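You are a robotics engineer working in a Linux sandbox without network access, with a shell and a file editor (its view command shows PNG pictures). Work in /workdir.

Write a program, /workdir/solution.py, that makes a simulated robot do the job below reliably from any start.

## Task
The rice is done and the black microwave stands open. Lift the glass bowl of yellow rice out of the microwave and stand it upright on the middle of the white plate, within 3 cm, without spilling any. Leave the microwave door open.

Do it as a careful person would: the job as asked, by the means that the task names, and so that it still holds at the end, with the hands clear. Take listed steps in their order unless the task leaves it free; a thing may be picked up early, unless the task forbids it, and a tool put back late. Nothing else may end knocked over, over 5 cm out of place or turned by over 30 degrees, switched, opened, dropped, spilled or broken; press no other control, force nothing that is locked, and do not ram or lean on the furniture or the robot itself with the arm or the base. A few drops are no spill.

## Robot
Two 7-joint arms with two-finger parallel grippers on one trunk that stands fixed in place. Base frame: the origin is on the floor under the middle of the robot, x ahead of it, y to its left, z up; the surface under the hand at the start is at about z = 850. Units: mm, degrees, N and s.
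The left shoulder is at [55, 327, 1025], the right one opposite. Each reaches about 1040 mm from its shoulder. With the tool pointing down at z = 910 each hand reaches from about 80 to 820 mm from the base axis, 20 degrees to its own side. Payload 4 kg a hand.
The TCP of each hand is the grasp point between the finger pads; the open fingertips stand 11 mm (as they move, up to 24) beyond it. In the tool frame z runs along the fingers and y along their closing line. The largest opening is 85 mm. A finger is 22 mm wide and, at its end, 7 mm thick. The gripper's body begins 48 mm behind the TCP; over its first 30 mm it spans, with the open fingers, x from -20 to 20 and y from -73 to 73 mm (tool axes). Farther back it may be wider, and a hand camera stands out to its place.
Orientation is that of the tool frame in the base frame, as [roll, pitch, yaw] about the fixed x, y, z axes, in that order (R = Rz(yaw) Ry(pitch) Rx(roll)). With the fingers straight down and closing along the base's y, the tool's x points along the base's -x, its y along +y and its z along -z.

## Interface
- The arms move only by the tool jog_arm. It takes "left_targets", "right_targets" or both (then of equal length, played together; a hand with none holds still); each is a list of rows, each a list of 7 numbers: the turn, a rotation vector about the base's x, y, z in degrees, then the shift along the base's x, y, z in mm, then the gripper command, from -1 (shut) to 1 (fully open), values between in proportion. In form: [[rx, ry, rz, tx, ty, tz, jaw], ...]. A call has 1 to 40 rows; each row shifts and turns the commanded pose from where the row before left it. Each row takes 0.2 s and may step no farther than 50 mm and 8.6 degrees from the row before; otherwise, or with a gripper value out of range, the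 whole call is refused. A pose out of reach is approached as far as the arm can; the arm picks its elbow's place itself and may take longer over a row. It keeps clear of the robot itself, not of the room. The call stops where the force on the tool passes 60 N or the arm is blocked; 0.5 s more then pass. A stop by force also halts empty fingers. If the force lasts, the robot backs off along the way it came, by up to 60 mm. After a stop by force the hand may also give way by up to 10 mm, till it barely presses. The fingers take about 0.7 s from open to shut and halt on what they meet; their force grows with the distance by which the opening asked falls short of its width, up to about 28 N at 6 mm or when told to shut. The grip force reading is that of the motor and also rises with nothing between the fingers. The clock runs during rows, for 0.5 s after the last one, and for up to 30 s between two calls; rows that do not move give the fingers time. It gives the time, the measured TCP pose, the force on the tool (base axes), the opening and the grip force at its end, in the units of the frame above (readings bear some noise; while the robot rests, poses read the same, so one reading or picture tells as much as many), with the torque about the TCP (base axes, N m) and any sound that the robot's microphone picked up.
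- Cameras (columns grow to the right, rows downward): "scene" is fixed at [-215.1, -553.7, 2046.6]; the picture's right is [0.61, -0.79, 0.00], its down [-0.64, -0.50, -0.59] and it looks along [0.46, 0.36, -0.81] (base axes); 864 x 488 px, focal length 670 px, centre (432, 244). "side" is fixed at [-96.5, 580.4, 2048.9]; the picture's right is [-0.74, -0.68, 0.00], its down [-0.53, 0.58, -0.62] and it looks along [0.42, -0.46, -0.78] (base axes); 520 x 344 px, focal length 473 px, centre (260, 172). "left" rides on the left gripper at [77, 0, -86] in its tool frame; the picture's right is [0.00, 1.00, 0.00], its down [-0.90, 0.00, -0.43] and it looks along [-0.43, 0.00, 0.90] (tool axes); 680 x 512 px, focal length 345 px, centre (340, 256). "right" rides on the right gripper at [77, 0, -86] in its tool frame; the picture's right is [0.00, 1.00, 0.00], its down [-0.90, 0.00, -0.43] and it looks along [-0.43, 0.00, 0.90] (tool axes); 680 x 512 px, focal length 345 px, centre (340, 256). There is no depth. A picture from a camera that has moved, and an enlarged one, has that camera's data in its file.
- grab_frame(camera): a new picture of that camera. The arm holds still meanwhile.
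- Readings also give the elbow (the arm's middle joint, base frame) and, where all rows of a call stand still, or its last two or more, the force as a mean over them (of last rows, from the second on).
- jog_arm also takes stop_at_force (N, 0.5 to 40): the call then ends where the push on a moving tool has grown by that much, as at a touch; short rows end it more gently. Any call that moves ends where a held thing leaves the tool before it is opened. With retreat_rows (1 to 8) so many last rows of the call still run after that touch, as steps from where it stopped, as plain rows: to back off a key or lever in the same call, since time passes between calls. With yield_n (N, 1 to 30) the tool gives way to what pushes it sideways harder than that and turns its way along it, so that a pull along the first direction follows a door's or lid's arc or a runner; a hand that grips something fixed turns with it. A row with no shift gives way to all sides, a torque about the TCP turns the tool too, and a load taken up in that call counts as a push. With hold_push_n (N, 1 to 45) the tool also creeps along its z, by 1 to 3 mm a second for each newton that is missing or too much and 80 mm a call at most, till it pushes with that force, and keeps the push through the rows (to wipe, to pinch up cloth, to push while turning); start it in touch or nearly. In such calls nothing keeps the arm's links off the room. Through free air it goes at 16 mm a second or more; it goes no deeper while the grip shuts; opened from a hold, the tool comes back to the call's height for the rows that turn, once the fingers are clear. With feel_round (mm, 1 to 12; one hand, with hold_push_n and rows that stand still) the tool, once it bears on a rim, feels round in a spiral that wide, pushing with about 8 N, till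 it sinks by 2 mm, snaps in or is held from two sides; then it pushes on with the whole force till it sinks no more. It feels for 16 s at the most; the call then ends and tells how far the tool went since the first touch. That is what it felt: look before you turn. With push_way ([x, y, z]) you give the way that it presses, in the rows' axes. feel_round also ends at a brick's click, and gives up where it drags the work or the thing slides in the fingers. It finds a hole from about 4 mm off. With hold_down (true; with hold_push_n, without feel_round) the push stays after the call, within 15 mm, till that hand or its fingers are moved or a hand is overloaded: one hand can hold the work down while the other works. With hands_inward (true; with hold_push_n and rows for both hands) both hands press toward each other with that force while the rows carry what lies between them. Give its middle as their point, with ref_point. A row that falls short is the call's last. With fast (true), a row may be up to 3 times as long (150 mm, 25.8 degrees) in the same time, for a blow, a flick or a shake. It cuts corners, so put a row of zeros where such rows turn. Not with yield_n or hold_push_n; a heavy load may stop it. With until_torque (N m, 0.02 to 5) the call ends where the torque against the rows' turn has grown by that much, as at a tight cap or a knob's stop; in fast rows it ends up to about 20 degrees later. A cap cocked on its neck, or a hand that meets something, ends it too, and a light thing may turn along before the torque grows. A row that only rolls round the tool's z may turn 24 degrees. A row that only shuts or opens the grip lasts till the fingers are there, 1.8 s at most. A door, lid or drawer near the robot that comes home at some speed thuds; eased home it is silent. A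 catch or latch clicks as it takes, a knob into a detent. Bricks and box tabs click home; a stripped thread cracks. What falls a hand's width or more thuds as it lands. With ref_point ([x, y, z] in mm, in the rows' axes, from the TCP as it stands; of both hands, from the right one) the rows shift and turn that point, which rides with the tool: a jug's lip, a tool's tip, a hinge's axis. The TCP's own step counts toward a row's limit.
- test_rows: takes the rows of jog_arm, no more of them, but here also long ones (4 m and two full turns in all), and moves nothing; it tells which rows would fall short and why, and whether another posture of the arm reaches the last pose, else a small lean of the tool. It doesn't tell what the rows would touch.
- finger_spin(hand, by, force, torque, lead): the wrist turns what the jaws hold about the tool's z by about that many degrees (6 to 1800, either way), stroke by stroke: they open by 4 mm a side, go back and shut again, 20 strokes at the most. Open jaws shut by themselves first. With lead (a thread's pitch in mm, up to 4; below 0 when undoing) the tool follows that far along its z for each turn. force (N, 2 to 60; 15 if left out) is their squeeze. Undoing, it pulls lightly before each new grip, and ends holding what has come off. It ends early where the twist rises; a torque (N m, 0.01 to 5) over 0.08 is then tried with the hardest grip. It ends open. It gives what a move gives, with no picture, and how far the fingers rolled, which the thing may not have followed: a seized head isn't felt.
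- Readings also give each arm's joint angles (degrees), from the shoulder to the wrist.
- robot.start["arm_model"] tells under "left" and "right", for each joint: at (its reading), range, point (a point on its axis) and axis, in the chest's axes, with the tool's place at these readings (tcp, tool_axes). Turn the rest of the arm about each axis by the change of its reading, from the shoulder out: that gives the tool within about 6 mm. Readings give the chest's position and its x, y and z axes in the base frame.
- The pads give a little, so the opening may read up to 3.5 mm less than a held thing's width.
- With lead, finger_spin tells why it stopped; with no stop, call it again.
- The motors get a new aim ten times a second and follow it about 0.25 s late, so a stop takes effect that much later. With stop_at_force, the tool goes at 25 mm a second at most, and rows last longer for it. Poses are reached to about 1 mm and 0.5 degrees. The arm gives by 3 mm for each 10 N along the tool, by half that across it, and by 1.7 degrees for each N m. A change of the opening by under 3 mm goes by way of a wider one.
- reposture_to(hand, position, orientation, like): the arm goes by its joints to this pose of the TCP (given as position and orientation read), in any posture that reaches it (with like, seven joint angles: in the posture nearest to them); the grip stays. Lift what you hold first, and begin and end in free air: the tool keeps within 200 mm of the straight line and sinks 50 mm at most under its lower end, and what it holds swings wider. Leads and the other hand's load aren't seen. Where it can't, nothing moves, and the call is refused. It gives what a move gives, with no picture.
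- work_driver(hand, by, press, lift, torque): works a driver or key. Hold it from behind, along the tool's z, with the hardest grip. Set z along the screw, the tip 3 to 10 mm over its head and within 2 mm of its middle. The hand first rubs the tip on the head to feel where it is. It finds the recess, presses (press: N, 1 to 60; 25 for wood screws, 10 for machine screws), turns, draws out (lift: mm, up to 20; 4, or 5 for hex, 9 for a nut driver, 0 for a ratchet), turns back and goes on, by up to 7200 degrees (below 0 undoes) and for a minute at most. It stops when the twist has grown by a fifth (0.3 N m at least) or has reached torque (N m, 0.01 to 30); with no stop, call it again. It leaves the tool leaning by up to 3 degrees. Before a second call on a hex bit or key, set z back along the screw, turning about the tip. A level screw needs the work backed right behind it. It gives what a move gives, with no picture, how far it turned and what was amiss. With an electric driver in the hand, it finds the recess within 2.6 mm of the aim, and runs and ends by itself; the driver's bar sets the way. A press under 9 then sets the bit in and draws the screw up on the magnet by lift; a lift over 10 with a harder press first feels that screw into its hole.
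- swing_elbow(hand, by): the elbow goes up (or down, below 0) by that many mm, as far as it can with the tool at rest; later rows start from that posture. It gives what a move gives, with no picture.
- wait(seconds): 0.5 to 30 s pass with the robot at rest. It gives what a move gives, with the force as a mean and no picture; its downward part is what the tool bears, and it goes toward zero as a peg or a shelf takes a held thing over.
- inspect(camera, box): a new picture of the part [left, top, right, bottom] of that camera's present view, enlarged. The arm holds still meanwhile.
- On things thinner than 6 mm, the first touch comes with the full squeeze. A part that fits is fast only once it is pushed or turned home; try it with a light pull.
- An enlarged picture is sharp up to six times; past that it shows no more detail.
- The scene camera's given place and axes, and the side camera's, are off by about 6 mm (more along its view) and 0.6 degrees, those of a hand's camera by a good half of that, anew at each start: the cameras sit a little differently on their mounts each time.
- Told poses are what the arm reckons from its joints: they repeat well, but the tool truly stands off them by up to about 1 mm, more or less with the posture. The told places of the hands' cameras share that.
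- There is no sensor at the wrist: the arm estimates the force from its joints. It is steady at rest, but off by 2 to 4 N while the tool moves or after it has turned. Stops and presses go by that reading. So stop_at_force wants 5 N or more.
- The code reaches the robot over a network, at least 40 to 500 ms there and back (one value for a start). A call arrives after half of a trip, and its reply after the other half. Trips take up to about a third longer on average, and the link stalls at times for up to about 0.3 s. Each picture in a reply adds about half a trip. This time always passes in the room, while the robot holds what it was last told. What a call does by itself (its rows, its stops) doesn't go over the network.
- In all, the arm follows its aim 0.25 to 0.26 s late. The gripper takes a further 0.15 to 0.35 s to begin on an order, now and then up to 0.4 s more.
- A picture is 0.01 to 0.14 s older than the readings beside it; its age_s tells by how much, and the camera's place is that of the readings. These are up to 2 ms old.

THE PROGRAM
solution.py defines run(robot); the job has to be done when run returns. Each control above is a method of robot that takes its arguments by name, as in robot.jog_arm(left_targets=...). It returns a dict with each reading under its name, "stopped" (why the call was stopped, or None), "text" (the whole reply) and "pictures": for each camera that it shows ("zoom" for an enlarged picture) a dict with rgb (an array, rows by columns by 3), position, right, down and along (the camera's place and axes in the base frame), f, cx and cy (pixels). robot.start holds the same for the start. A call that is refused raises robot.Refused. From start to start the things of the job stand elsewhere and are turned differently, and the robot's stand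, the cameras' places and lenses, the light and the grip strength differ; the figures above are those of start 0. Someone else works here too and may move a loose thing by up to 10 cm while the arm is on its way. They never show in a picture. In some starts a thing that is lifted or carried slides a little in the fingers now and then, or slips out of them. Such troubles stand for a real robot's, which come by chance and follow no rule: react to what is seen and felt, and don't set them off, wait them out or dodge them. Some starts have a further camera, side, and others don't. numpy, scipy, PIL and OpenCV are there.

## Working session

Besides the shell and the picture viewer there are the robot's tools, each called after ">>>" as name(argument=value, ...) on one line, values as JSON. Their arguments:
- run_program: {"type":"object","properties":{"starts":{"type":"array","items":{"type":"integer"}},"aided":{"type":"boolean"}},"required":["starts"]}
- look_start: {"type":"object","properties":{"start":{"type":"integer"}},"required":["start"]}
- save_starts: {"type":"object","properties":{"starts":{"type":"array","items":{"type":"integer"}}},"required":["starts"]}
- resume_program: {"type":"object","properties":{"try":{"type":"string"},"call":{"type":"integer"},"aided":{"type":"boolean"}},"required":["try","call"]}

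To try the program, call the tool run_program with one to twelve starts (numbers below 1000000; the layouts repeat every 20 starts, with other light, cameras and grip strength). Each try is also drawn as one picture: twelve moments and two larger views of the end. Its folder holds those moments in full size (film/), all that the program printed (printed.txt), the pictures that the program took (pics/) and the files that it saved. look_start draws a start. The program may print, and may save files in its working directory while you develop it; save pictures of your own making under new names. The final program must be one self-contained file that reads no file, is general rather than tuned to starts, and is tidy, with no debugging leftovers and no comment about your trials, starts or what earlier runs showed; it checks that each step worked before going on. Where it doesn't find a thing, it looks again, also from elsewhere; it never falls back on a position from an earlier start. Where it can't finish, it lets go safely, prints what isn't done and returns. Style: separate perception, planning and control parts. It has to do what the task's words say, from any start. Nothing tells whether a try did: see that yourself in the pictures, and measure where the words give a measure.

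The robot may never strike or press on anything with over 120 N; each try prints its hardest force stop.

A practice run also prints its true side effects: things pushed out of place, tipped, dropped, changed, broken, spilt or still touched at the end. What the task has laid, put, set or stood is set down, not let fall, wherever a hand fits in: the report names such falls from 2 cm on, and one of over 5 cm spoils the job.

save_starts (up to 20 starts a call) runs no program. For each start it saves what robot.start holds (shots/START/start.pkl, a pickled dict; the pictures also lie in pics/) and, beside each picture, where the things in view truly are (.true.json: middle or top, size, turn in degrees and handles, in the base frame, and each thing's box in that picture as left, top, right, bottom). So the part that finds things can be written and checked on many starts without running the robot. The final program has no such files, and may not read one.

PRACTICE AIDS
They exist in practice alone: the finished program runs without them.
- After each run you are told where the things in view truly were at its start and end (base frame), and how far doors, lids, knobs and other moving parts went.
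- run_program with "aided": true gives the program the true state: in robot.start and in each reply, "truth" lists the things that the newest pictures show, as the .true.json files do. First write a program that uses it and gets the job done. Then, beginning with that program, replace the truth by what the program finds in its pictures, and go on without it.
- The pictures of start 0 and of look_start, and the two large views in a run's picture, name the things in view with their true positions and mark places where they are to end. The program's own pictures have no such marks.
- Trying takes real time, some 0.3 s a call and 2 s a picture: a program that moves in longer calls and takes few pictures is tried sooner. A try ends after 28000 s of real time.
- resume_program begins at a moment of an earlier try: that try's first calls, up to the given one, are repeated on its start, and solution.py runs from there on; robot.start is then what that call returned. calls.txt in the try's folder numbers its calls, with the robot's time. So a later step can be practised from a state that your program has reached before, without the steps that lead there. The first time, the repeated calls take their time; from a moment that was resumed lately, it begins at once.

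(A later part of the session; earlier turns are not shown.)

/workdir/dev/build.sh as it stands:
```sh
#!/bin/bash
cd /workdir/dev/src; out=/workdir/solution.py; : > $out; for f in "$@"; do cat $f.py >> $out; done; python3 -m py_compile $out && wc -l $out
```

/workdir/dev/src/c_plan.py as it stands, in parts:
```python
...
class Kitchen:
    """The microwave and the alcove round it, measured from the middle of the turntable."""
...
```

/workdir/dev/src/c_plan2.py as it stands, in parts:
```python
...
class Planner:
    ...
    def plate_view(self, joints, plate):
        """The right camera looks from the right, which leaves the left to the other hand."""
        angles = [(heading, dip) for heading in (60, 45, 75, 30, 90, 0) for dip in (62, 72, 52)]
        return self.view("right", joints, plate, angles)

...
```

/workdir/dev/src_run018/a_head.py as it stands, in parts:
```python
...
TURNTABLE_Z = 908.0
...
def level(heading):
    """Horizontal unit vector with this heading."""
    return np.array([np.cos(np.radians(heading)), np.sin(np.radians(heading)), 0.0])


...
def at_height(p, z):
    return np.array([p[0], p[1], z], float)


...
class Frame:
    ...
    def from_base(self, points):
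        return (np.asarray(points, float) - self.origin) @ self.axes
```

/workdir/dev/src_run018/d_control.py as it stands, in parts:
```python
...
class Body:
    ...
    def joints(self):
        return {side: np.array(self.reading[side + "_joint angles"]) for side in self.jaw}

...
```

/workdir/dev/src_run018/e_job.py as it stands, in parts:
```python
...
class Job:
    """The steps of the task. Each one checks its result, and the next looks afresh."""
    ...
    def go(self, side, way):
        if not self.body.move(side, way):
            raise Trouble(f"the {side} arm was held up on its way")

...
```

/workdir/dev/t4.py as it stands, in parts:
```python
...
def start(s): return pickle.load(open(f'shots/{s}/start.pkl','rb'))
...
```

>>> run_program(starts=[50,51,52,53,54,55,56,57,58,59])

```text
start 50: the program ran to its end; ended at 122 s after 79 calls; force stops 0; side effects: none; picture: runs/019_start50/film.png
truly, at the start (base frame, mm): glass rice bowl middle [789.0, 293.0, 937.0], turned -90.0 degrees; side plate top [543.0, -299.0, 857.0], turned -79.0 degrees; microwave door middle [413.0, 518.0, 997.0], turned to 95.0 degrees (shut 0.0, open 100.0); microwave high power button middle [595.0, 3.0, 1043.0], slid to -0.0 (shut 0.0, open 1.0); microwave medium power button middle [595.0, 31.0, 1043.0], slid to -0.0 (shut 0.0, open 1.0); microwave 10 s button middle [595.0, 10.0, 994.0], slid to -0.0 (shut 0.0, open 1.0); microwave low power button middle [595.0, 59.0, 1043.0], slid to -0.0 (shut 0.0, open 1.0); microwave start button middle [595.0, 10.0, 961.0], slid to -0.0 (shut 0.0, open 1.0); microwave 1 min button middle [595.0, 52.0, 994.0], slid to -0.0 (shut 0.0, open 1.0); microwave stop button middle [595.0, 52.0, 961.0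], slid to -0.0 (shut 0.0, open 1.0); side plate middle [543.0, -299.0, 861.0], turned -79.0 degrees
truly, at the end (base frame, mm): glass rice bowl middle [545.0, -301.0, 885.0], turned -119.0 degrees; side plate top [543.0, -299.0, 857.0], turned -79.0 degrees; side plate middle [543.0, -299.0, 861.0], turned -79.0 degrees; mug middle [600.0, -488.0, 899.0], turned -90.0 degrees; microwave high power button middle [595.0, 3.0, 1043.0], slid to -0.0 (shut 0.0, open 1.0); microwave 10 s button middle [595.0, 10.0, 994.0], slid to -0.0 (shut 0.0, open 1.0); microwave start button middle [595.0, 10.0, 961.0], slid to -0.0 (shut 0.0, open 1.0); microwave medium power button middle [595.0, 31.0, 1043.0], slid to -0.0 (shut 0.0, open 1.0); microwave 1 min button middle [595.0, 52.0, 994.0], slid to -0.0 (shut 0.0, open 1.0); microwave stop button middle [595.0, 52.0, 961.0], slid to -0.0 (shut 0.0, open 1.0); microwave low power button middle [595.0, 59.0, 1043.0], slid to -0.0 (shut 0.0, open 1.0); counter mat middle [775.0, -345.0, 851.0], its own corners [[575.0, -44.0, 851.0], [577.0, -639.0, 851.0], [979.0, -642.0, 851.0], [977.0, -46.0, 851.0]], 100% lying open
truly, parts that move: microwave door turns from 0 (shut) to 100 (open) degrees: 95 at the start, 95 to 95 on the way, 95 at the end; microwave high power button slides from 0 (shut) to 1 (open) mm: -0 at the start, -0 to -0 on the way, -0 at the end; microwave medium power button slides from 0 (shut) to 1 (open) mm: -0 at the start, -0 to -0 on the way, -0 at the end; microwave 10 s button slides from 0 (shut) to 1 (open) mm: -0 at the start, -0 to -0 on the way, -0 at the end; microwave low power button slides from 0 (shut) to 1 (open) mm: -0 at the start, -0 to -0 on the way, -0 at the end; microwave start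 button slides from 0 (shut) to 1 (open) mm: -0 at the start, -0 to -0 on the way, -0 at the end; microwave 1 min button slides from 0 (shut) to 1 (open) mm: -0 at the start, -0 to -0 on the way, -0 at the end; microwave stop button slides from 0 (shut) to 1 (open) mm: -0 at the start, -0 to -0 on the way, -0 at the end
Done: the bowl stands on the plate, 2 mm from its middle.

start 51: the program ran to its end; ended at 124 s after 81 calls; force stops 0; side effects: none; picture: runs/019_start51/film.png
truly, at the start (base frame, mm): glass rice bowl middle [889.0, 193.0, 937.0], turned -90.0 degrees; side plate top [614.0, -354.0, 856.0], turned 7.0 degrees; microwave high power button middle [695.0, -97.0, 1043.0], slid to -0.0 (shut 0.0, open 1.0); microwave door middle [513.0, 418.0, 997.0], turned to 95.0 degrees (shut 0.0, open 100.0); microwave medium power button middle [695.0, -69.0, 1043.0], slid to -0.0 (shut 0.0, open 1.0); microwave low power button middle [695.0, -41.0, 1043.0], slid to -0.0 (shut 0.0, open 1.0); microwave 10 s button middle [695.0, -90.0, 994.0], slid to -0.0 (shut 0.0, open 1.0); microwave 1 min button middle [695.0, -48.0, 994.0], slid to -0.0 (shut 0.0, open 1.0); microwave start button middle [695.0, -90.0, 961.0], slid to -0.0 (shut 0.0, open 1.0); microwave stop button middle [695.0, -48.0, 961.0], slid to -0.0 (shut 0.0, open 1.0); side plate middle [614.0, -354.0, 860.0], turned 7.0 degrees
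truly, at the end (base frame, mm): glass rice bowl middle [612.0, -357.0, 884.0], turned -141.0 degrees; side plate top [614.0, -354.0, 856.0], turned 7.0 degrees; side plate middle [614.0, -354.0, 860.0], turned 7.0 degrees; microwave 10 s button middle [695.0, -89.0, 994.0], slid to -0.0 (shut 0.0, open 1.0); microwave high power button middle [695.0, -96.0, 1043.0], slid to -0.0 (shut 0.0, open 1.0); microwave start button middle [695.0, -89.0, 961.0], slid to -0.0 (shut 0.0, open 1.0); mug middle [701.0, -587.0, 899.0], turned -90.0 degrees; microwave medium power button middle [695.0, -68.0, 1043.0], slid to -0.0 (shut 0.0, open 1.0); microwave 1 min button middle [695.0, -47.0, 994.0], slid to -0.0 (shut 0.0, open 1.0); microwave stop button middle [695.0, -47.0, 961.0], slid to -0.0 (shut 0.0, open 1.0); microwave low power button middle [695.0, -40.0, 1043.0], slid to -0.0 (shut 0.0, open 1.0); counter mat middle [876.0, -444.0, 851.0], its own corners [[675.0, -143.0, 851.0], [677.0, -739.0, 851.0], [1079.0, -742.0, 851.0], [1077.0, -146.0, 851.0]], 100% lying open; torn sachet corner middle [438.0, -135.0, 639.0], turned -86.0 degrees
truly, parts that move: microwave high power button slides from 0 (shut) to 1 (open) mm: -0 at the start, -0 to -0 on the way, -0 at the end; microwave door turns from 0 (shut) to 100 (open) degrees: 95 at the start, 95 to 95 on the way, 95 at the end; microwave medium power button slides from 0 (shut) to 1 (open) mm: -0 at the start, -0 to -0 on the way, -0 at the end; microwave low power button slides from 0 (shut) to 1 (open) mm: -0 at the start, -0 to -0 on the way, -0 at the end; microwave 10 s button slides from 0 (shut) to 1 (open) mm: -0 at the start, -0 to -0 on the way, -0 at the end; microwave 1 min button slides from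 0 (shut) to 1 (open) mm: -0 at the start, -0 to -0 on the way, -0 at the end; microwave start button slides from 0 (shut) to 1 (open) mm: -0 at the start, -0 to -0 on the way, -0 at the end; microwave stop button slides from 0 (shut) to 1 (open) mm: -0 at the start, -0 to -0 on the way, -0 at the end
Done: the bowl stands on the plate, 3 mm from its middle.

start 52: the program ran to its end; ended at 146 s after 80 calls; force stops 0; side effects: none; picture: runs/019_start52/film.png
truly, at the start (base frame, mm): glass rice bowl middle [689.0, 193.0, 937.0], turned -90.0 degrees; side plate top [410.0, -298.0, 856.0], turned 54.0 degrees; side plate middle [410.0, -298.0, 860.0], turned 54.0 degrees; microwave door middle [313.0, 418.0, 997.0], turned to 95.0 degrees (shut 0.0, open 100.0); microwave 10 s button middle [495.0, -90.0, 994.0], slid to -0.0 (shut 0.0, open 1.0); counter mat middle [676.0, -444.0, 851.0], its own corners [[475.0, -143.0, 851.0], [477.0, -739.0, 851.0], [879.0, -742.0, 851.0], [877.0, -146.0, 851.0]], 100% lying open; microwave high power button middle [495.0, -97.0, 1043.0], slid to -0.0 (shut 0.0, open 1.0); microwave start button middle [495.0, -90.0, 961.0], slid to -0.0 (shut 0.0, open 1.0); mug middle [501.0, -587.0, 899.0], turned -90.0 degrees; microwave medium power button middle [495.0, -69.0, 1043.0], slid to -0.0 (shut 0.0, open 1.0); microwave 1 min button middle [495.0, -48.0, 994.0], slid to -0.0 (shut 0.0, open 1.0); microwave stop button middle [495.0, -48.0, 961.0], slid to -0.0 (shut 0.0, open 1.0); microwave low power button middle [495.0, -41.0, 1043.0], slid to -0.0 (shut 0.0, open 1.0); glass turntable middle [689.0, 193.0, 910.0], turned -90.0 degrees; microwave middle [681.0, 144.0, 990.0], turned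 -90.0 degrees
truly, at the end (base frame, mm): glass rice bowl middle [410.0, -301.0, 884.0], turned -122.0 degrees; side plate top [410.0, -298.0, 856.0], turned 54.0 degrees; side plate middle [410.0, -298.0, 860.0], turned 54.0 degrees; microwave 10 s button middle [495.0, -89.0, 994.0], slid to -0.0 (shut 0.0, open 1.0); microwave start button middle [495.0, -89.0, 961.0], slid to -0.0 (shut 0.0, open 1.0); microwave high power button middle [495.0, -96.0, 1043.0], slid to -0.0 (shut 0.0, open 1.0); microwave medium power button middle [495.0, -68.0, 1043.0], slid to -0.0 (shut 0.0, open 1.0); microwave 1 min button middle [495.0, -47.0, 994.0], slid to -0.0 (shut 0.0, open 1.0); microwave stop button middle [495.0, -47.0, 961.0], slid to -0.0 (shut 0.0, open 1.0); microwave low power button middle [495.0, -40.0, 1043.0], slid to -0.0 (shut 0.0, open 1.0); mug middle [501.0, -587.0, 899.0], turned -90.0 degrees; counter mat middle [676.0, -444.0, 851.0], its own corners [[475.0, -143.0, 851.0], [477.0, -739.0, 851.0], [879.0, -742.0, 851.0], [877.0, -146.0, 851.0]], 100% lying open
truly, parts that move: microwave door turns from 0 (shut) to 100 (open) degrees: 95 at the start, 95 to 95 on the way, 95 at the end; microwave 10 s button slides from 0 (shut) to 1 (open) mm: -0 at the start, -0 to -0 on the way, -0 at the end; microwave high power button slides from 0 (shut) to 1 (open) mm: -0 at the start, -0 to -0 on the way, -0 at the end; microwave start button slides from 0 (shut) to 1 (open) mm: -0 at the start, -0 to -0 on the way, -0 at the end; microwave medium power button slides from 0 (shut) to 1 (open) mm: -0 at the start, -0 to -0 on the way, -0 at the end; microwave 1 min button slides from 0 (shut) to 1 (open) mm: -0 at the start, -0 to -0 on the way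, -0 at the end; microwave stop button slides from 0 (shut) to 1 (open) mm: -0 at the start, -0 to -0 on the way, -0 at the end; microwave low power button slides from 0 (shut) to 1 (open) mm: -0 at the start, -0 to -0 on the way, -0 at the end
Done: the bowl stands on the plate, 3 mm from its middle.

start 53: the program ran to its end; ended at 119 s after 70 calls; force stops 0; side effects: none; picture: runs/019_start53/film.png
truly, at the start (base frame, mm): glass rice bowl middle [889.0, 193.0, 937.0], turned -90.0 degrees; side plate top [668.0, -304.0, 857.0], turned 115.0 degrees; microwave door middle [513.0, 418.0, 997.0], turned to 95.0 degrees (shut 0.0, open 100.0); microwave high power button middle [695.0, -97.0, 1043.0], slid to -0.0 (shut 0.0, open 1.0); microwave low power button middle [695.0, -41.0, 1043.0], slid to -0.0 (shut 0.0, open 1.0); microwave medium power button middle [695.0, -69.0, 1043.0], slid to -0.0 (shut 0.0, open 1.0); microwave 10 s button middle [695.0, -90.0, 994.0], slid to -0.0 (shut 0.0, open 1.0); microwave 1 min button middle [695.0, -48.0, 994.0], slid to -0.0 (shut 0.0, open 1.0)
truly, at the end (base frame, mm): glass rice bowl middle [671.0, -303.0, 885.0], turned -132.0 degrees; side plate top [668.0, -304.0, 857.0], turned 115.0 degrees; microwave 10 s button middle [695.0, -90.0, 994.0], slid to -0.0 (shut 0.0, open 1.0); side plate middle [668.0, -304.0, 861.0], turned 115.0 degrees; microwave high power button middle [695.0, -97.0, 1043.0], slid to -0.0 (shut 0.0, open 1.0); microwave start button middle [695.0, -90.0, 961.0], slid to -0.0 (shut 0.0, open 1.0); microwave medium power button middle [695.0, -69.0, 1043.0], slid to -0.0 (shut 0.0, open 1.0); microwave 1 min button middle [695.0, -48.0, 994.0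], slid to -0.0 (shut 0.0, open 1.0); microwave stop button middle [695.0, -48.0, 961.0], slid to -0.0 (shut 0.0, open 1.0); microwave low power button middle [695.0, -41.0, 1043.0], slid to -0.0 (shut 0.0, open 1.0); mug middle [698.0, -589.0, 899.0], turned -90.0 degrees; counter mat middle [875.0, -445.0, 851.0], its own corners [[675.0, -144.0, 851.0], [677.0, -739.0, 851.0], [1079.0, -742.0, 851.0], [1077.0, -146.0, 851.0]], 100% lying open
truly, parts that move: microwave door turns from 0 (shut) to 100 (open) degrees: 95 at the start, 95 to 95 on the way, 95 at the end; microwave high power button slides from 0 (shut) to 1 (open) mm: -0 at the start, -0 to -0 on the way, -0 at the end; microwave low power button slides from 0 (shut) to 1 (open) mm: -0 at the start, -0 to -0 on the way, -0 at the end; microwave medium power button slides from 0 (shut) to 1 (open) mm: -0 at the start, -0 to -0 on the way, -0 at the end; microwave 10 s button slides from 0 (shut) to 1 (open) mm: -0 at the start, -0 to -0 on the way, -0 at the end; microwave 1 min button slides from 0 (shut) to 1 (open) mm: -0 at the start, -0 to -0 on the way, -0 at the end; microwave stop button slides from 0 (shut) to 1 (open) mm: -0 at the start, -0 to -0 on the way, -0 at the end; microwave start button slides from 0 (shut) to 1 (open) mm: -0 at the start, -0 to -0 on the way, -0 at the end
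Done: the bowl stands on the plate, 3 mm from its middle.

start 54: the program ran to its end; ended at 116 s after 74 calls; force stops 0; side effects: none; picture: runs/019_start54/film.png
truly, at the start (base frame, mm): glass rice bowl middle [789.0, 193.0, 937.0], turned -90.0 degrees; side plate top [492.0, -297.0, 856.0], turned 95.0 degrees; microwave low power button middle [595.0, -41.0, 1043.0], slid to -0.0 (shut 0.0, open 1.0); microwave medium power button middle [595.0, -69.0, 1043.0], slid to -0.0 (shut 0.0, open 1.0); microwave 1 min button middle [595.0, -48.0, 994.0], slid to -0.0 (shut 0.0, open 1.0); microwave high power button middle [595.0, -97.0, 1043.0], slid to -0.0 (shut 0.0, open 1.0); microwave stop button middle [595.0, -48.0, 961.0], slid to -0.0 (shut 0.0, open 1.0); microwave 10 s button middle [595.0, -90.0, 994.0], slid to -0.0 (shut 0.0, open 1.0); microwave start button middle [595.0, -90.0, 961.0], slid to -0.0 (shut 0.0, open 1.0); side plate middle [492.0, -297.0, 860.0], turned 95.0 degrees; microwave door middle [413.0, 418.0, 997.0], turned to 95.0 degrees (shut 0.0, open 100.0)
truly, at the end (base frame, mm): glass rice bowl middle [492.0, -298.0, 884.0], turned -130.0 degrees; side plate top [492.0, -297.0, 856.0], turned 95.0 degrees; side plate middle [492.0, -297.0, 860.0], turned 95.0 degrees; microwave 10 s button middle [595.0, -90.0, 994.0], slid to -0.0 (shut 0.0, open 1.0); microwave high power button middle [595.0, -97.0, 1043.0], slid to -0.0 (shut 0.0, open 1.0); microwave start button middle [595.0, -90.0, 961.0], slid to -0.0 (shut 0.0, open 1.0); microwave medium power button middle [595.0, -69.0, 1043.0], slid to -0.0 (shut 0.0, open 1.0); microwave 1 min button middle [595.0, -48.0, 994.0], slid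 to -0.0 (shut 0.0, open 1.0); microwave stop button middle [595.0, -48.0, 961.0], slid to -0.0 (shut 0.0, open 1.0); microwave low power button middle [595.0, -41.0, 1043.0], slid to -0.0 (shut 0.0, open 1.0); mug middle [601.0, -587.0, 899.0], turned -90.0 degrees; torn sachet corner middle [338.0, -135.0, 639.0], turned -86.0 degrees; counter mat middle [775.0, -445.0, 851.0], its own corners [[575.0, -144.0, 851.0], [577.0, -739.0, 851.0], [979.0, -742.0, 851.0], [977.0, -146.0, 851.0]], 100% lying open
truly, parts that move: microwave low power button slides from 0 (shut) to 1 (open) mm: -0 at the start, -0 to -0 on the way, -0 at the end; microwave medium power button slides from 0 (shut) to 1 (open) mm: -0 at the start, -0 to -0 on the way, -0 at the end; microwave 1 min button slides from 0 (shut) to 1 (open) mm: -0 at the start, -0 to -0 on the way, -0 at the end; microwave high power button slides from 0 (shut) to 1 (open) mm: -0 at the start, -0 to -0 on the way, -0 at the end; microwave stop button slides from 0 (shut) to 1 (open) mm: -0 at the start, -0 to -0 on the way, -0 at the end; microwave 10 s button slides from 0 (shut) to 1 (open) mm: -0 at the start, -0 to -0 on the way, -0 at the end; microwave start button slides from 0 (shut) to 1 (open) mm: -0 at the start, -0 to -0 on the way, -0 at the end; microwave door turns from 0 (shut) to 100 (open) degrees: 95 at the start, 95 to 95 on the way, 95 at the end
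Done: the bowl stands on the plate, 3 mm from its middle.

start 55: the program ran to its end; ended at 111 s after 74 calls; force stops 0; side effects: none; picture: runs/019_start55/film.png
truly, at the start (base frame, mm): glass rice bowl middle [789.0, 193.0, 937.0], turned -90.0 degrees; side plate top [561.0, -372.0, 857.0], turned -92.0 degrees; microwave high power button middle [595.0, -97.0, 1043.0], slid to -0.0 (shut 0.0, open 1.0); microwave medium power button middle [595.0, -69.0, 1043.0], slid to -0.0 (shut 0.0, open 1.0); microwave low power button middle [595.0, -41.0, 1043.0], slid to -0.0 (shut 0.0, open 1.0); microwave 10 s button middle [595.0, -90.0, 994.0], slid to -0.0 (shut 0.0, open 1.0); microwave 1 min button middle [595.0, -48.0, 994.0], slid to -0.0 (shut 0.0, open 1.0); microwave start button middle [595.0, -90.0, 961.0], slid to -0.0 (shut 0.0, open 1.0); microwave stop button middle [595.0, -48.0, 961.0], slid to -0.0 (shut 0.0, open 1.0); microwave door middle [413.0, 418.0, 997.0], turned to 95.0 degrees (shut 0.0, open 100.0); side plate middle [561.0, -372.0, 861.0], turned -92.0 degrees
truly, at the end (base frame, mm): glass rice bowl middle [560.0, -372.0, 885.0], turned -142.0 degrees; side plate top [561.0, -372.0, 857.0], turned -92.0 degrees; side plate middle [561.0, -372.0, 861.0], turned -92.0 degrees; microwave high power button middle [595.0, -97.0, 1043.0], slid to -0.0 (shut 0.0, open 1.0); microwave 10 s button middle [595.0, -90.0, 994.0], slid to -0.0 (shut 0.0, open 1.0); microwave start button middle [595.0, -90.0, 961.0], slid to -0.0 (shut 0.0, open 1.0); mug middle [599.0, -588.0, 899.0], turned -90.0 degrees; microwave medium power button middle [595.0, -69.0, 1043.0], slid to -0.0 (shut 0.0, open 1.0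); microwave 1 min button middle [595.0, -48.0, 994.0], slid to -0.0 (shut 0.0, open 1.0); microwave stop button middle [595.0, -48.0, 961.0], slid to -0.0 (shut 0.0, open 1.0); microwave low power button middle [595.0, -41.0, 1043.0], slid to -0.0 (shut 0.0, open 1.0); counter mat middle [775.0, -445.0, 851.0], its own corners [[575.0, -144.0, 851.0], [577.0, -739.0, 851.0], [979.0, -742.0, 851.0], [977.0, -146.0, 851.0]], 100% lying open
truly, parts that move: microwave high power button slides from 0 (shut) to 1 (open) mm: -0 at the start, -0 to -0 on the way, -0 at the end; microwave medium power button slides from 0 (shut) to 1 (open) mm: -0 at the start, -0 to -0 on the way, -0 at the end; microwave low power button slides from 0 (shut) to 1 (open) mm: -0 at the start, -0 to -0 on the way, -0 at the end; microwave 10 s button slides from 0 (shut) to 1 (open) mm: -0 at the start, -0 to -0 on the way, -0 at the end; microwave 1 min button slides from 0 (shut) to 1 (open) mm: -0 at the start, -0 to -0 on the way, -0 at the end; microwave start button slides from 0 (shut) to 1 (open) mm: -0 at the start, -0 to -0 on the way, -0 at the end; microwave stop button slides from 0 (shut) to 1 (open) mm: -0 at the start, -0 to -0 on the way, -0 at the end; microwave door turns from 0 (shut) to 100 (open) degrees: 95 at the start, 95 to 95 on the way, 95 at the end
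Done: the bowl stands on the plate, 2 mm from its middle.

start 56: the program ran to its end; ended at 135 s after 83 calls; force stops 0; side effects: none; picture: runs/019_start56/film.png
truly, at the start (base frame, mm): glass rice bowl middle [839.0, 243.0, 937.0], turned -90.0 degrees; side plate top [497.0, -337.0, 856.0], turned 79.0 degrees; microwave door middle [463.0, 468.0, 997.0], turned to 95.0 degrees (shut 0.0, open 100.0); side plate middle [497.0, -337.0, 860.0], turned 79.0 degrees; microwave medium power button middle [645.0, -19.0, 1043.0], slid to -0.0 (shut 0.0, open 1.0); microwave low power button middle [645.0, 9.0, 1043.0], slid to -0.0 (shut 0.0, open 1.0)
truly, at the end (base frame, mm): glass rice bowl middle [498.0, -337.0, 884.0], turned -122.0 degrees; side plate top [497.0, -337.0, 856.0], turned 79.0 degrees; side plate middle [497.0, -337.0, 860.0], turned 79.0 degrees; mug middle [651.0, -537.0, 899.0], turned -90.0 degrees; microwave high power button middle [645.0, -47.0, 1043.0], slid to -0.0 (shut 0.0, open 1.0); microwave 10 s button middle [645.0, -40.0, 994.0], slid to -0.0 (shut 0.0, open 1.0); microwave start button middle [645.0, -40.0, 961.0], slid to -0.0 (shut 0.0, open 1.0); microwave stop button middle [645.0, 2.0, 961.0], slid to -0.0 (shut 0.0, open 1.0); counter mat middle [825.0, -395.0, 851.0], its own corners [[625.0, -94.0, 851.0], [627.0, -689.0, 851.0], [1029.0, -692.0, 851.0], [1027.0, -96.0, 851.0]], 100% lying open
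truly, parts that move: microwave door turns from 0 (shut) to 100 (open) degrees: 95 at the start, 95 to 95 on the way, 95 at the end; microwave medium power button slides from 0 (shut) to 1 (open) mm: -0 at the start, -0 to -0 on the way, -0 at the end; microwave low power button slides from 0 (shut) to 1 (open) mm: -0 at the start, -0 to -0 on the way, -0 at the end; microwave 1 min button slides from 0 (shut) to 1 (open) mm: -0 at the start, -0 to -0 on the way, -0 at the end; microwave stop button slides from 0 (shut) to 1 (open) mm: -0 at the start, -0 to -0 on the way, -0 at the end; microwave start button slides from 0 (shut) to 1 (open) mm: -0 at the start, -0 to -0 on the way, -0 at the end; microwave high power button slides from 0 (shut) to 1 (open) mm: -0 at the start, -0 to -0 on the way, -0 at the end; microwave 10 s button slides from 0 (shut) to 1 (open) mm: -0 at the start, -0 to -0 on the way, -0 at the end
Done: the bowl stands on the plate, 1 mm from its middle.

start 57: the program ran to its end; ended at 153 s after 82 calls; force stops 0; side effects: none; picture: runs/019_start57/film.png
truly, at the start (base frame, mm): glass rice bowl middle [789.0, 293.0, 937.0], turned -90.0 degrees; side plate top [420.0, -363.0, 856.0], turned -100.0 degrees; microwave door middle [413.0, 518.0, 997.0], turned to 95.0 degrees (shut 0.0, open 100.0); microwave high power button middle [595.0, 3.0, 1043.0], slid to -0.0 (shut 0.0, open 1.0); microwave medium power button middle [595.0, 31.0, 1043.0], slid to -0.0 (shut 0.0, open 1.0); microwave 10 s button middle [595.0, 10.0, 994.0], slid to -0.0 (shut 0.0, open 1.0); microwave low power button middle [595.0, 59.0, 1043.0], slid to -0.0 (shut 0.0, open 1.0); microwave start button middle [595.0, 10.0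, 961.0], slid to -0.0 (shut 0.0, open 1.0); microwave 1 min button middle [595.0, 52.0, 994.0], slid to -0.0 (shut 0.0, open 1.0); microwave stop button middle [595.0, 52.0, 961.0], slid to -0.0 (shut 0.0, open 1.0); side plate middle [420.0, -363.0, 860.0], turned -100.0 degrees
truly, at the end (base frame, mm): glass rice bowl middle [418.0, -365.0, 884.0], turned -127.0 degrees; side plate top [420.0, -363.0, 856.0], turned -100.0 degrees; side plate middle [420.0, -363.0, 860.0], turned -100.0 degrees; mug middle [601.0, -487.0, 899.0], turned -90.0 degrees; microwave high power button middle [595.0, 3.0, 1043.0], slid to -0.0 (shut 0.0, open 1.0); microwave 10 s button middle [595.0, 10.0, 994.0], slid to -0.0 (shut 0.0, open 1.0); microwave start button middle [595.0, 10.0, 961.0], slid to -0.0 (shut 0.0, open 1.0); microwave medium power button middle [595.0, 31.0, 1043.0], slid to -0.0 (shut 0.0, open 1.0); microwave 1 min button middle [595.0, 52.0, 994.0], slid to -0.0 (shut 0.0, open 1.0); microwave stop button middle [595.0, 52.0, 961.0], slid to -0.0 (shut 0.0, open 1.0); microwave low power button middle [595.0, 59.0, 1043.0], slid to -0.0 (shut 0.0, open 1.0)
truly, parts that move: microwave door turns from 0 (shut) to 100 (open) degrees: 95 at the start, 95 to 95 on the way, 95 at the end; microwave high power button slides from 0 (shut) to 1 (open) mm: -0 at the start, -0 to -0 on the way, -0 at the end; microwave medium power button slides from 0 (shut) to 1 (open) mm: -0 at the start, -0 to -0 on the way, -0 at the end; microwave 10 s button slides from 0 (shut) to 1 (open) mm: -0 at the start, -0 to -0 on the way, -0 at the end; microwave low power button slides from 0 (shut) to 1 (open) mm: -0 at the start, -0 to -0 on the way, -0 at the end; microwave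 start button slides from 0 (shut) to 1 (open) mm: -0 at the start, -0 to -0 on the way, -0 at the end; microwave 1 min button slides from 0 (shut) to 1 (open) mm: -0 at the start, -0 to -0 on the way, -0 at the end; microwave stop button slides from 0 (shut) to 1 (open) mm: -0 at the start, -0 to -0 on the way, -0 at the end
Done: the bowl stands on the plate, 2 mm from its middle.

start 58: the program ran to its end; ended at 116 s after 69 calls; force stops 0; side effects: none; picture: runs/019_start58/film.png
truly, at the start (base frame, mm): glass rice bowl middle [789.0, 243.0, 937.0], turned -90.0 degrees; side plate top [565.0, -254.0, 857.0], turned 109.0 degrees; microwave high power button middle [595.0, -47.0, 1043.0], slid to -0.0 (shut 0.0, open 1.0); microwave low power button middle [595.0, 9.0, 1043.0], slid to -0.0 (shut 0.0, open 1.0); microwave medium power button middle [595.0, -19.0, 1043.0], slid to -0.0 (shut 0.0, open 1.0); microwave door middle [413.0, 468.0, 997.0], turned to 95.0 degrees (shut 0.0, open 100.0); microwave 10 s button middle [595.0, -40.0, 994.0], slid to -0.0 (shut 0.0, open 1.0); microwave 1 min button middle [595.0, 2.0, 994.0], slid to -0.0 (shut 0.0, open 1.0); microwave stop button middle [595.0, 2.0, 961.0], slid to -0.0 (shut 0.0, open 1.0); microwave start button middle [595.0, -40.0, 961.0], slid to -0.0 (shut 0.0, open 1.0); side plate middle [565.0, -254.0, 861.0], turned 109.0 degrees
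truly, at the end (base frame, mm): glass rice bowl middle [565.0, -258.0, 885.0], turned -137.0 degrees; side plate top [565.0, -254.0, 857.0], turned 108.0 degrees; microwave 10 s button middle [595.0, -40.0, 994.0], slid to -0.0 (shut 0.0, open 1.0); side plate middle [565.0, -254.0, 861.0], turned 108.0 degrees; microwave high power button middle [595.0, -47.0, 1043.0], slid to -0.0 (shut 0.0, open 1.0); microwave start button middle [595.0, -40.0, 961.0], slid to -0.0 (shut 0.0, open 1.0); microwave medium power button middle [595.0, -19.0, 1043.0], slid to -0.0 (shut 0.0, open 1.0); microwave 1 min button middle [595.0, 2.0, 994.0], slid to -0.0 (shut 0.0, open 1.0); microwave stop button middle [595.0, 2.0, 961.0], slid to -0.0 (shut 0.0, open 1.0); microwave low power button middle [595.0, 9.0, 1043.0], slid to -0.0 (shut 0.0, open 1.0); mug middle [600.0, -538.0, 899.0], turned -90.0 degrees; counter mat middle [775.0, -395.0, 851.0], its own corners [[575.0, -94.0, 851.0], [577.0, -689.0, 851.0], [979.0, -692.0, 851.0], [977.0, -96.0, 851.0]], 100% lying open
truly, parts that move: microwave high power button slides from 0 (shut) to 1 (open) mm: -0 at the start, -0 to -0 on the way, -0 at the end; microwave low power button slides from 0 (shut) to 1 (open) mm: -0 at the start, -0 to -0 on the way, -0 at the end; microwave medium power button slides from 0 (shut) to 1 (open) mm: -0 at the start, -0 to -0 on the way, -0 at the end; microwave door turns from 0 (shut) to 100 (open) degrees: 95 at the start, 95 to 95 on the way, 95 at the end; microwave 10 s button slides from 0 (shut) to 1 (open) mm: -0 at the start, -0 to -0 on the way, -0 at the end; microwave 1 min button slides from 0 (shut) to 1 (open) mm: -0 at the start, -0 to -0 on the way, -0 at the end;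 microwave stop button slides from 0 (shut) to 1 (open) mm: -0 at the start, -0 to -0 on the way, -0 at the end; microwave start button slides from 0 (shut) to 1 (open) mm: -0 at the start, -0 to -0 on the way, -0 at the end
Done: the bowl stands on the plate, 2 mm from its middle.

start 59: the program ran to its end; ended at 142 s after 81 calls; force stops 0; side effects: none; picture: runs/019_start59/film.png
truly, at the start (base frame, mm): glass rice bowl middle [689.0, 293.0, 937.0], turned -90.0 degrees; side plate top [318.0, -284.0, 856.0], turned 15.0 degrees; mug middle [501.0, -487.0, 899.0], turned -90.0 degrees; microwave door middle [313.0, 518.0, 997.0], turned to 95.0 degrees (shut 0.0, open 100.0); counter mat middle [676.0, -344.0, 851.0], its own corners [[475.0, -43.0, 851.0], [477.0, -639.0, 851.0], [879.0, -642.0, 851.0], [877.0, -46.0, 851.0]], 100% lying open; side plate middle [318.0, -284.0, 860.0], turned 15.0 degrees; microwave low power button middle [495.0, 59.0, 1043.0], slid to -0.0 (shut 0.0, open 1.0); microwave 1 min button middle [495.0, 52.0, 994.0], slid to -0.0 (shut 0.0, open 1.0); microwave stop button middle [495.0, 52.0, 961.0], slid to -0.0 (shut 0.0, open 1.0); glass turntable middle [689.0, 293.0, 910.0], turned -90.0 degrees; turntable carrier middle [689.0, 293.0, 899.0], turned to -0.0 degrees (shut 0.0, open 90.0); microwave medium power button middle [495.0, 31.0, 1043.0], slid to -0.0 (shut 0.0, open 1.0); microwave high power button middle [495.0, 3.0, 1043.0], slid to -0.0 (shut 0.0, open 1.0); microwave 10 s button middle [495.0, 10.0, 994.0], slid to -0.0 (shut 0.0, open 1.0); microwave start button middle [495.0, 10.0, 961.0], slid to -0.0 (shut 0.0, open 1.0); microwave middle [681.0, 244.0, 990.0], turned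 -90.0 degrees
truly, at the end (base frame, mm): glass rice bowl middle [318.0, -287.0, 884.0], turned -150.0 degrees; side plate top [318.0, -284.0, 856.0], turned 15.0 degrees; side plate middle [318.0, -284.0, 860.0], turned 15.0 degrees; microwave high power button middle [495.0, 4.0, 1043.0], slid to -0.0 (shut 0.0, open 1.0); microwave 10 s button middle [495.0, 11.0, 994.0], slid to -0.0 (shut 0.0, open 1.0); microwave start button middle [495.0, 11.0, 961.0], slid to -0.0 (shut 0.0, open 1.0); mug middle [501.0, -487.0, 899.0], turned -90.0 degrees; microwave medium power button middle [495.0, 32.0, 1043.0], slid to -0.0 (shut 0.0, open 1.0); microwave 1 min button middle [495.0, 53.0, 994.0], slid to -0.0 (shut 0.0, open 1.0); microwave stop button middle [495.0, 53.0, 961.0], slid to -0.0 (shut 0.0, open 1.0); microwave low power button middle [495.0, 60.0, 1043.0], slid to -0.0 (shut 0.0, open 1.0)
truly, parts that move: microwave door turns from 0 (shut) to 100 (open) degrees: 95 at the start, 95 to 95 on the way, 95 at the end; microwave low power button slides from 0 (shut) to 1 (open) mm: -0 at the start, -0 to -0 on the way, -0 at the end; microwave 1 min button slides from 0 (shut) to 1 (open) mm: -0 at the start, -0 to -0 on the way, -0 at the end; microwave stop button slides from 0 (shut) to 1 (open) mm: -0 at the start, -0 to -0 on the way, -0 at the end; turntable carrier turns from 0 (shut) to 90 (open) degrees: -0 at the start, -0 to 2.1 on the way, 1 at the end; microwave medium power button slides from 0 (shut) to 1 (open) mm: -0 at the start, -0 to -0 on the way, -0 at the end; microwave high power button slides from 0 (shut) to 1 (open) mm: -0 at the start, -0 to -0 on the way, -0 at the end; microwave 10 s button slides from 0 (shut) to 1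 (open) mm: -0 at the start, -0 to -0 on the way, -0 at the end
Done: the bowl stands on the plate, 2 mm from its middle.
```

```bash
cd /workdir; cat > dev/src/x_move.py <<'E'


_run0=run
def run(robot):
    rng=np.random.default_rng(int(abs(sum(robot.start['right_position'])*10+robot.start['pictures']['scene']['position'][0]*10)))
    a=rng.uniform(-130,130); r=rng.uniform(55,72)
    front=Kitchen.TURNTABLE_FRONT; Kitchen.TURNTABLE_FRONT=(r*np.cos(np.radians(a)),r*np.sin(np.radians(a)),TURNTABLE_Z)
    fake=level(rng.uniform(0,360))*rng.uniform(60,100); reveal=int(rng.integers(2,5))
    print('bowl to',np.round(Kitchen.TURNTABLE_FRONT[:2]),'plate fake',np.round(fake[:2]),'reveal',reveal)
    S=dict(stale=0,held=0,faking=True)
    lg,sb,wp,sp=Job.let_go,Job.search_bowl,Job.watch_plate,Job.search_plate
    def let_go(self):
        r=lg(self)
        if Kitchen.TURNTABLE_FRONT is not front: Kitchen.TURNTABLE_FRONT=front; S['stale']=1
        return r
    def search_bowl(self,e):
        if S['stale']: S['stale']=0; return at_height(self.kitchen.frame.origin,TURNTABLE_Z)
        return sb(self,e)
    def search_plate(self):
        sp(self)
        if S['faking']:
            for f in (fake,-fake,fake*(1,-1,1),fake*(-1,1,1)):
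                x,y,_=self.kitchen.frame.from_base(self.plate+f)
                if x>-400 and (x<-290 or y<-420): break
            self.plate=self.plate+f; print('fake used',np.round(f[:2]))
            way=self.planner.plate_view(self.body.joints(),self.plate)
            if way: self.go('right',way)
    def watch_plate(self):
        if S['faking']:
            S['held']+=self.grip is not None
            if S['held']<reveal: return True
            S['faking']=False
        return wp(self)
    Job.let_go,Job.search_bowl,Job.watch_plate,Job.search_plate=let_go,search_bowl,watch_plate,search_plate
    _run0(robot)
E
dev/build.sh a_head b_see c_plan c_plan2 d_control e_job x_move x_log
```

```text
1240 /workdir/solution.py
```

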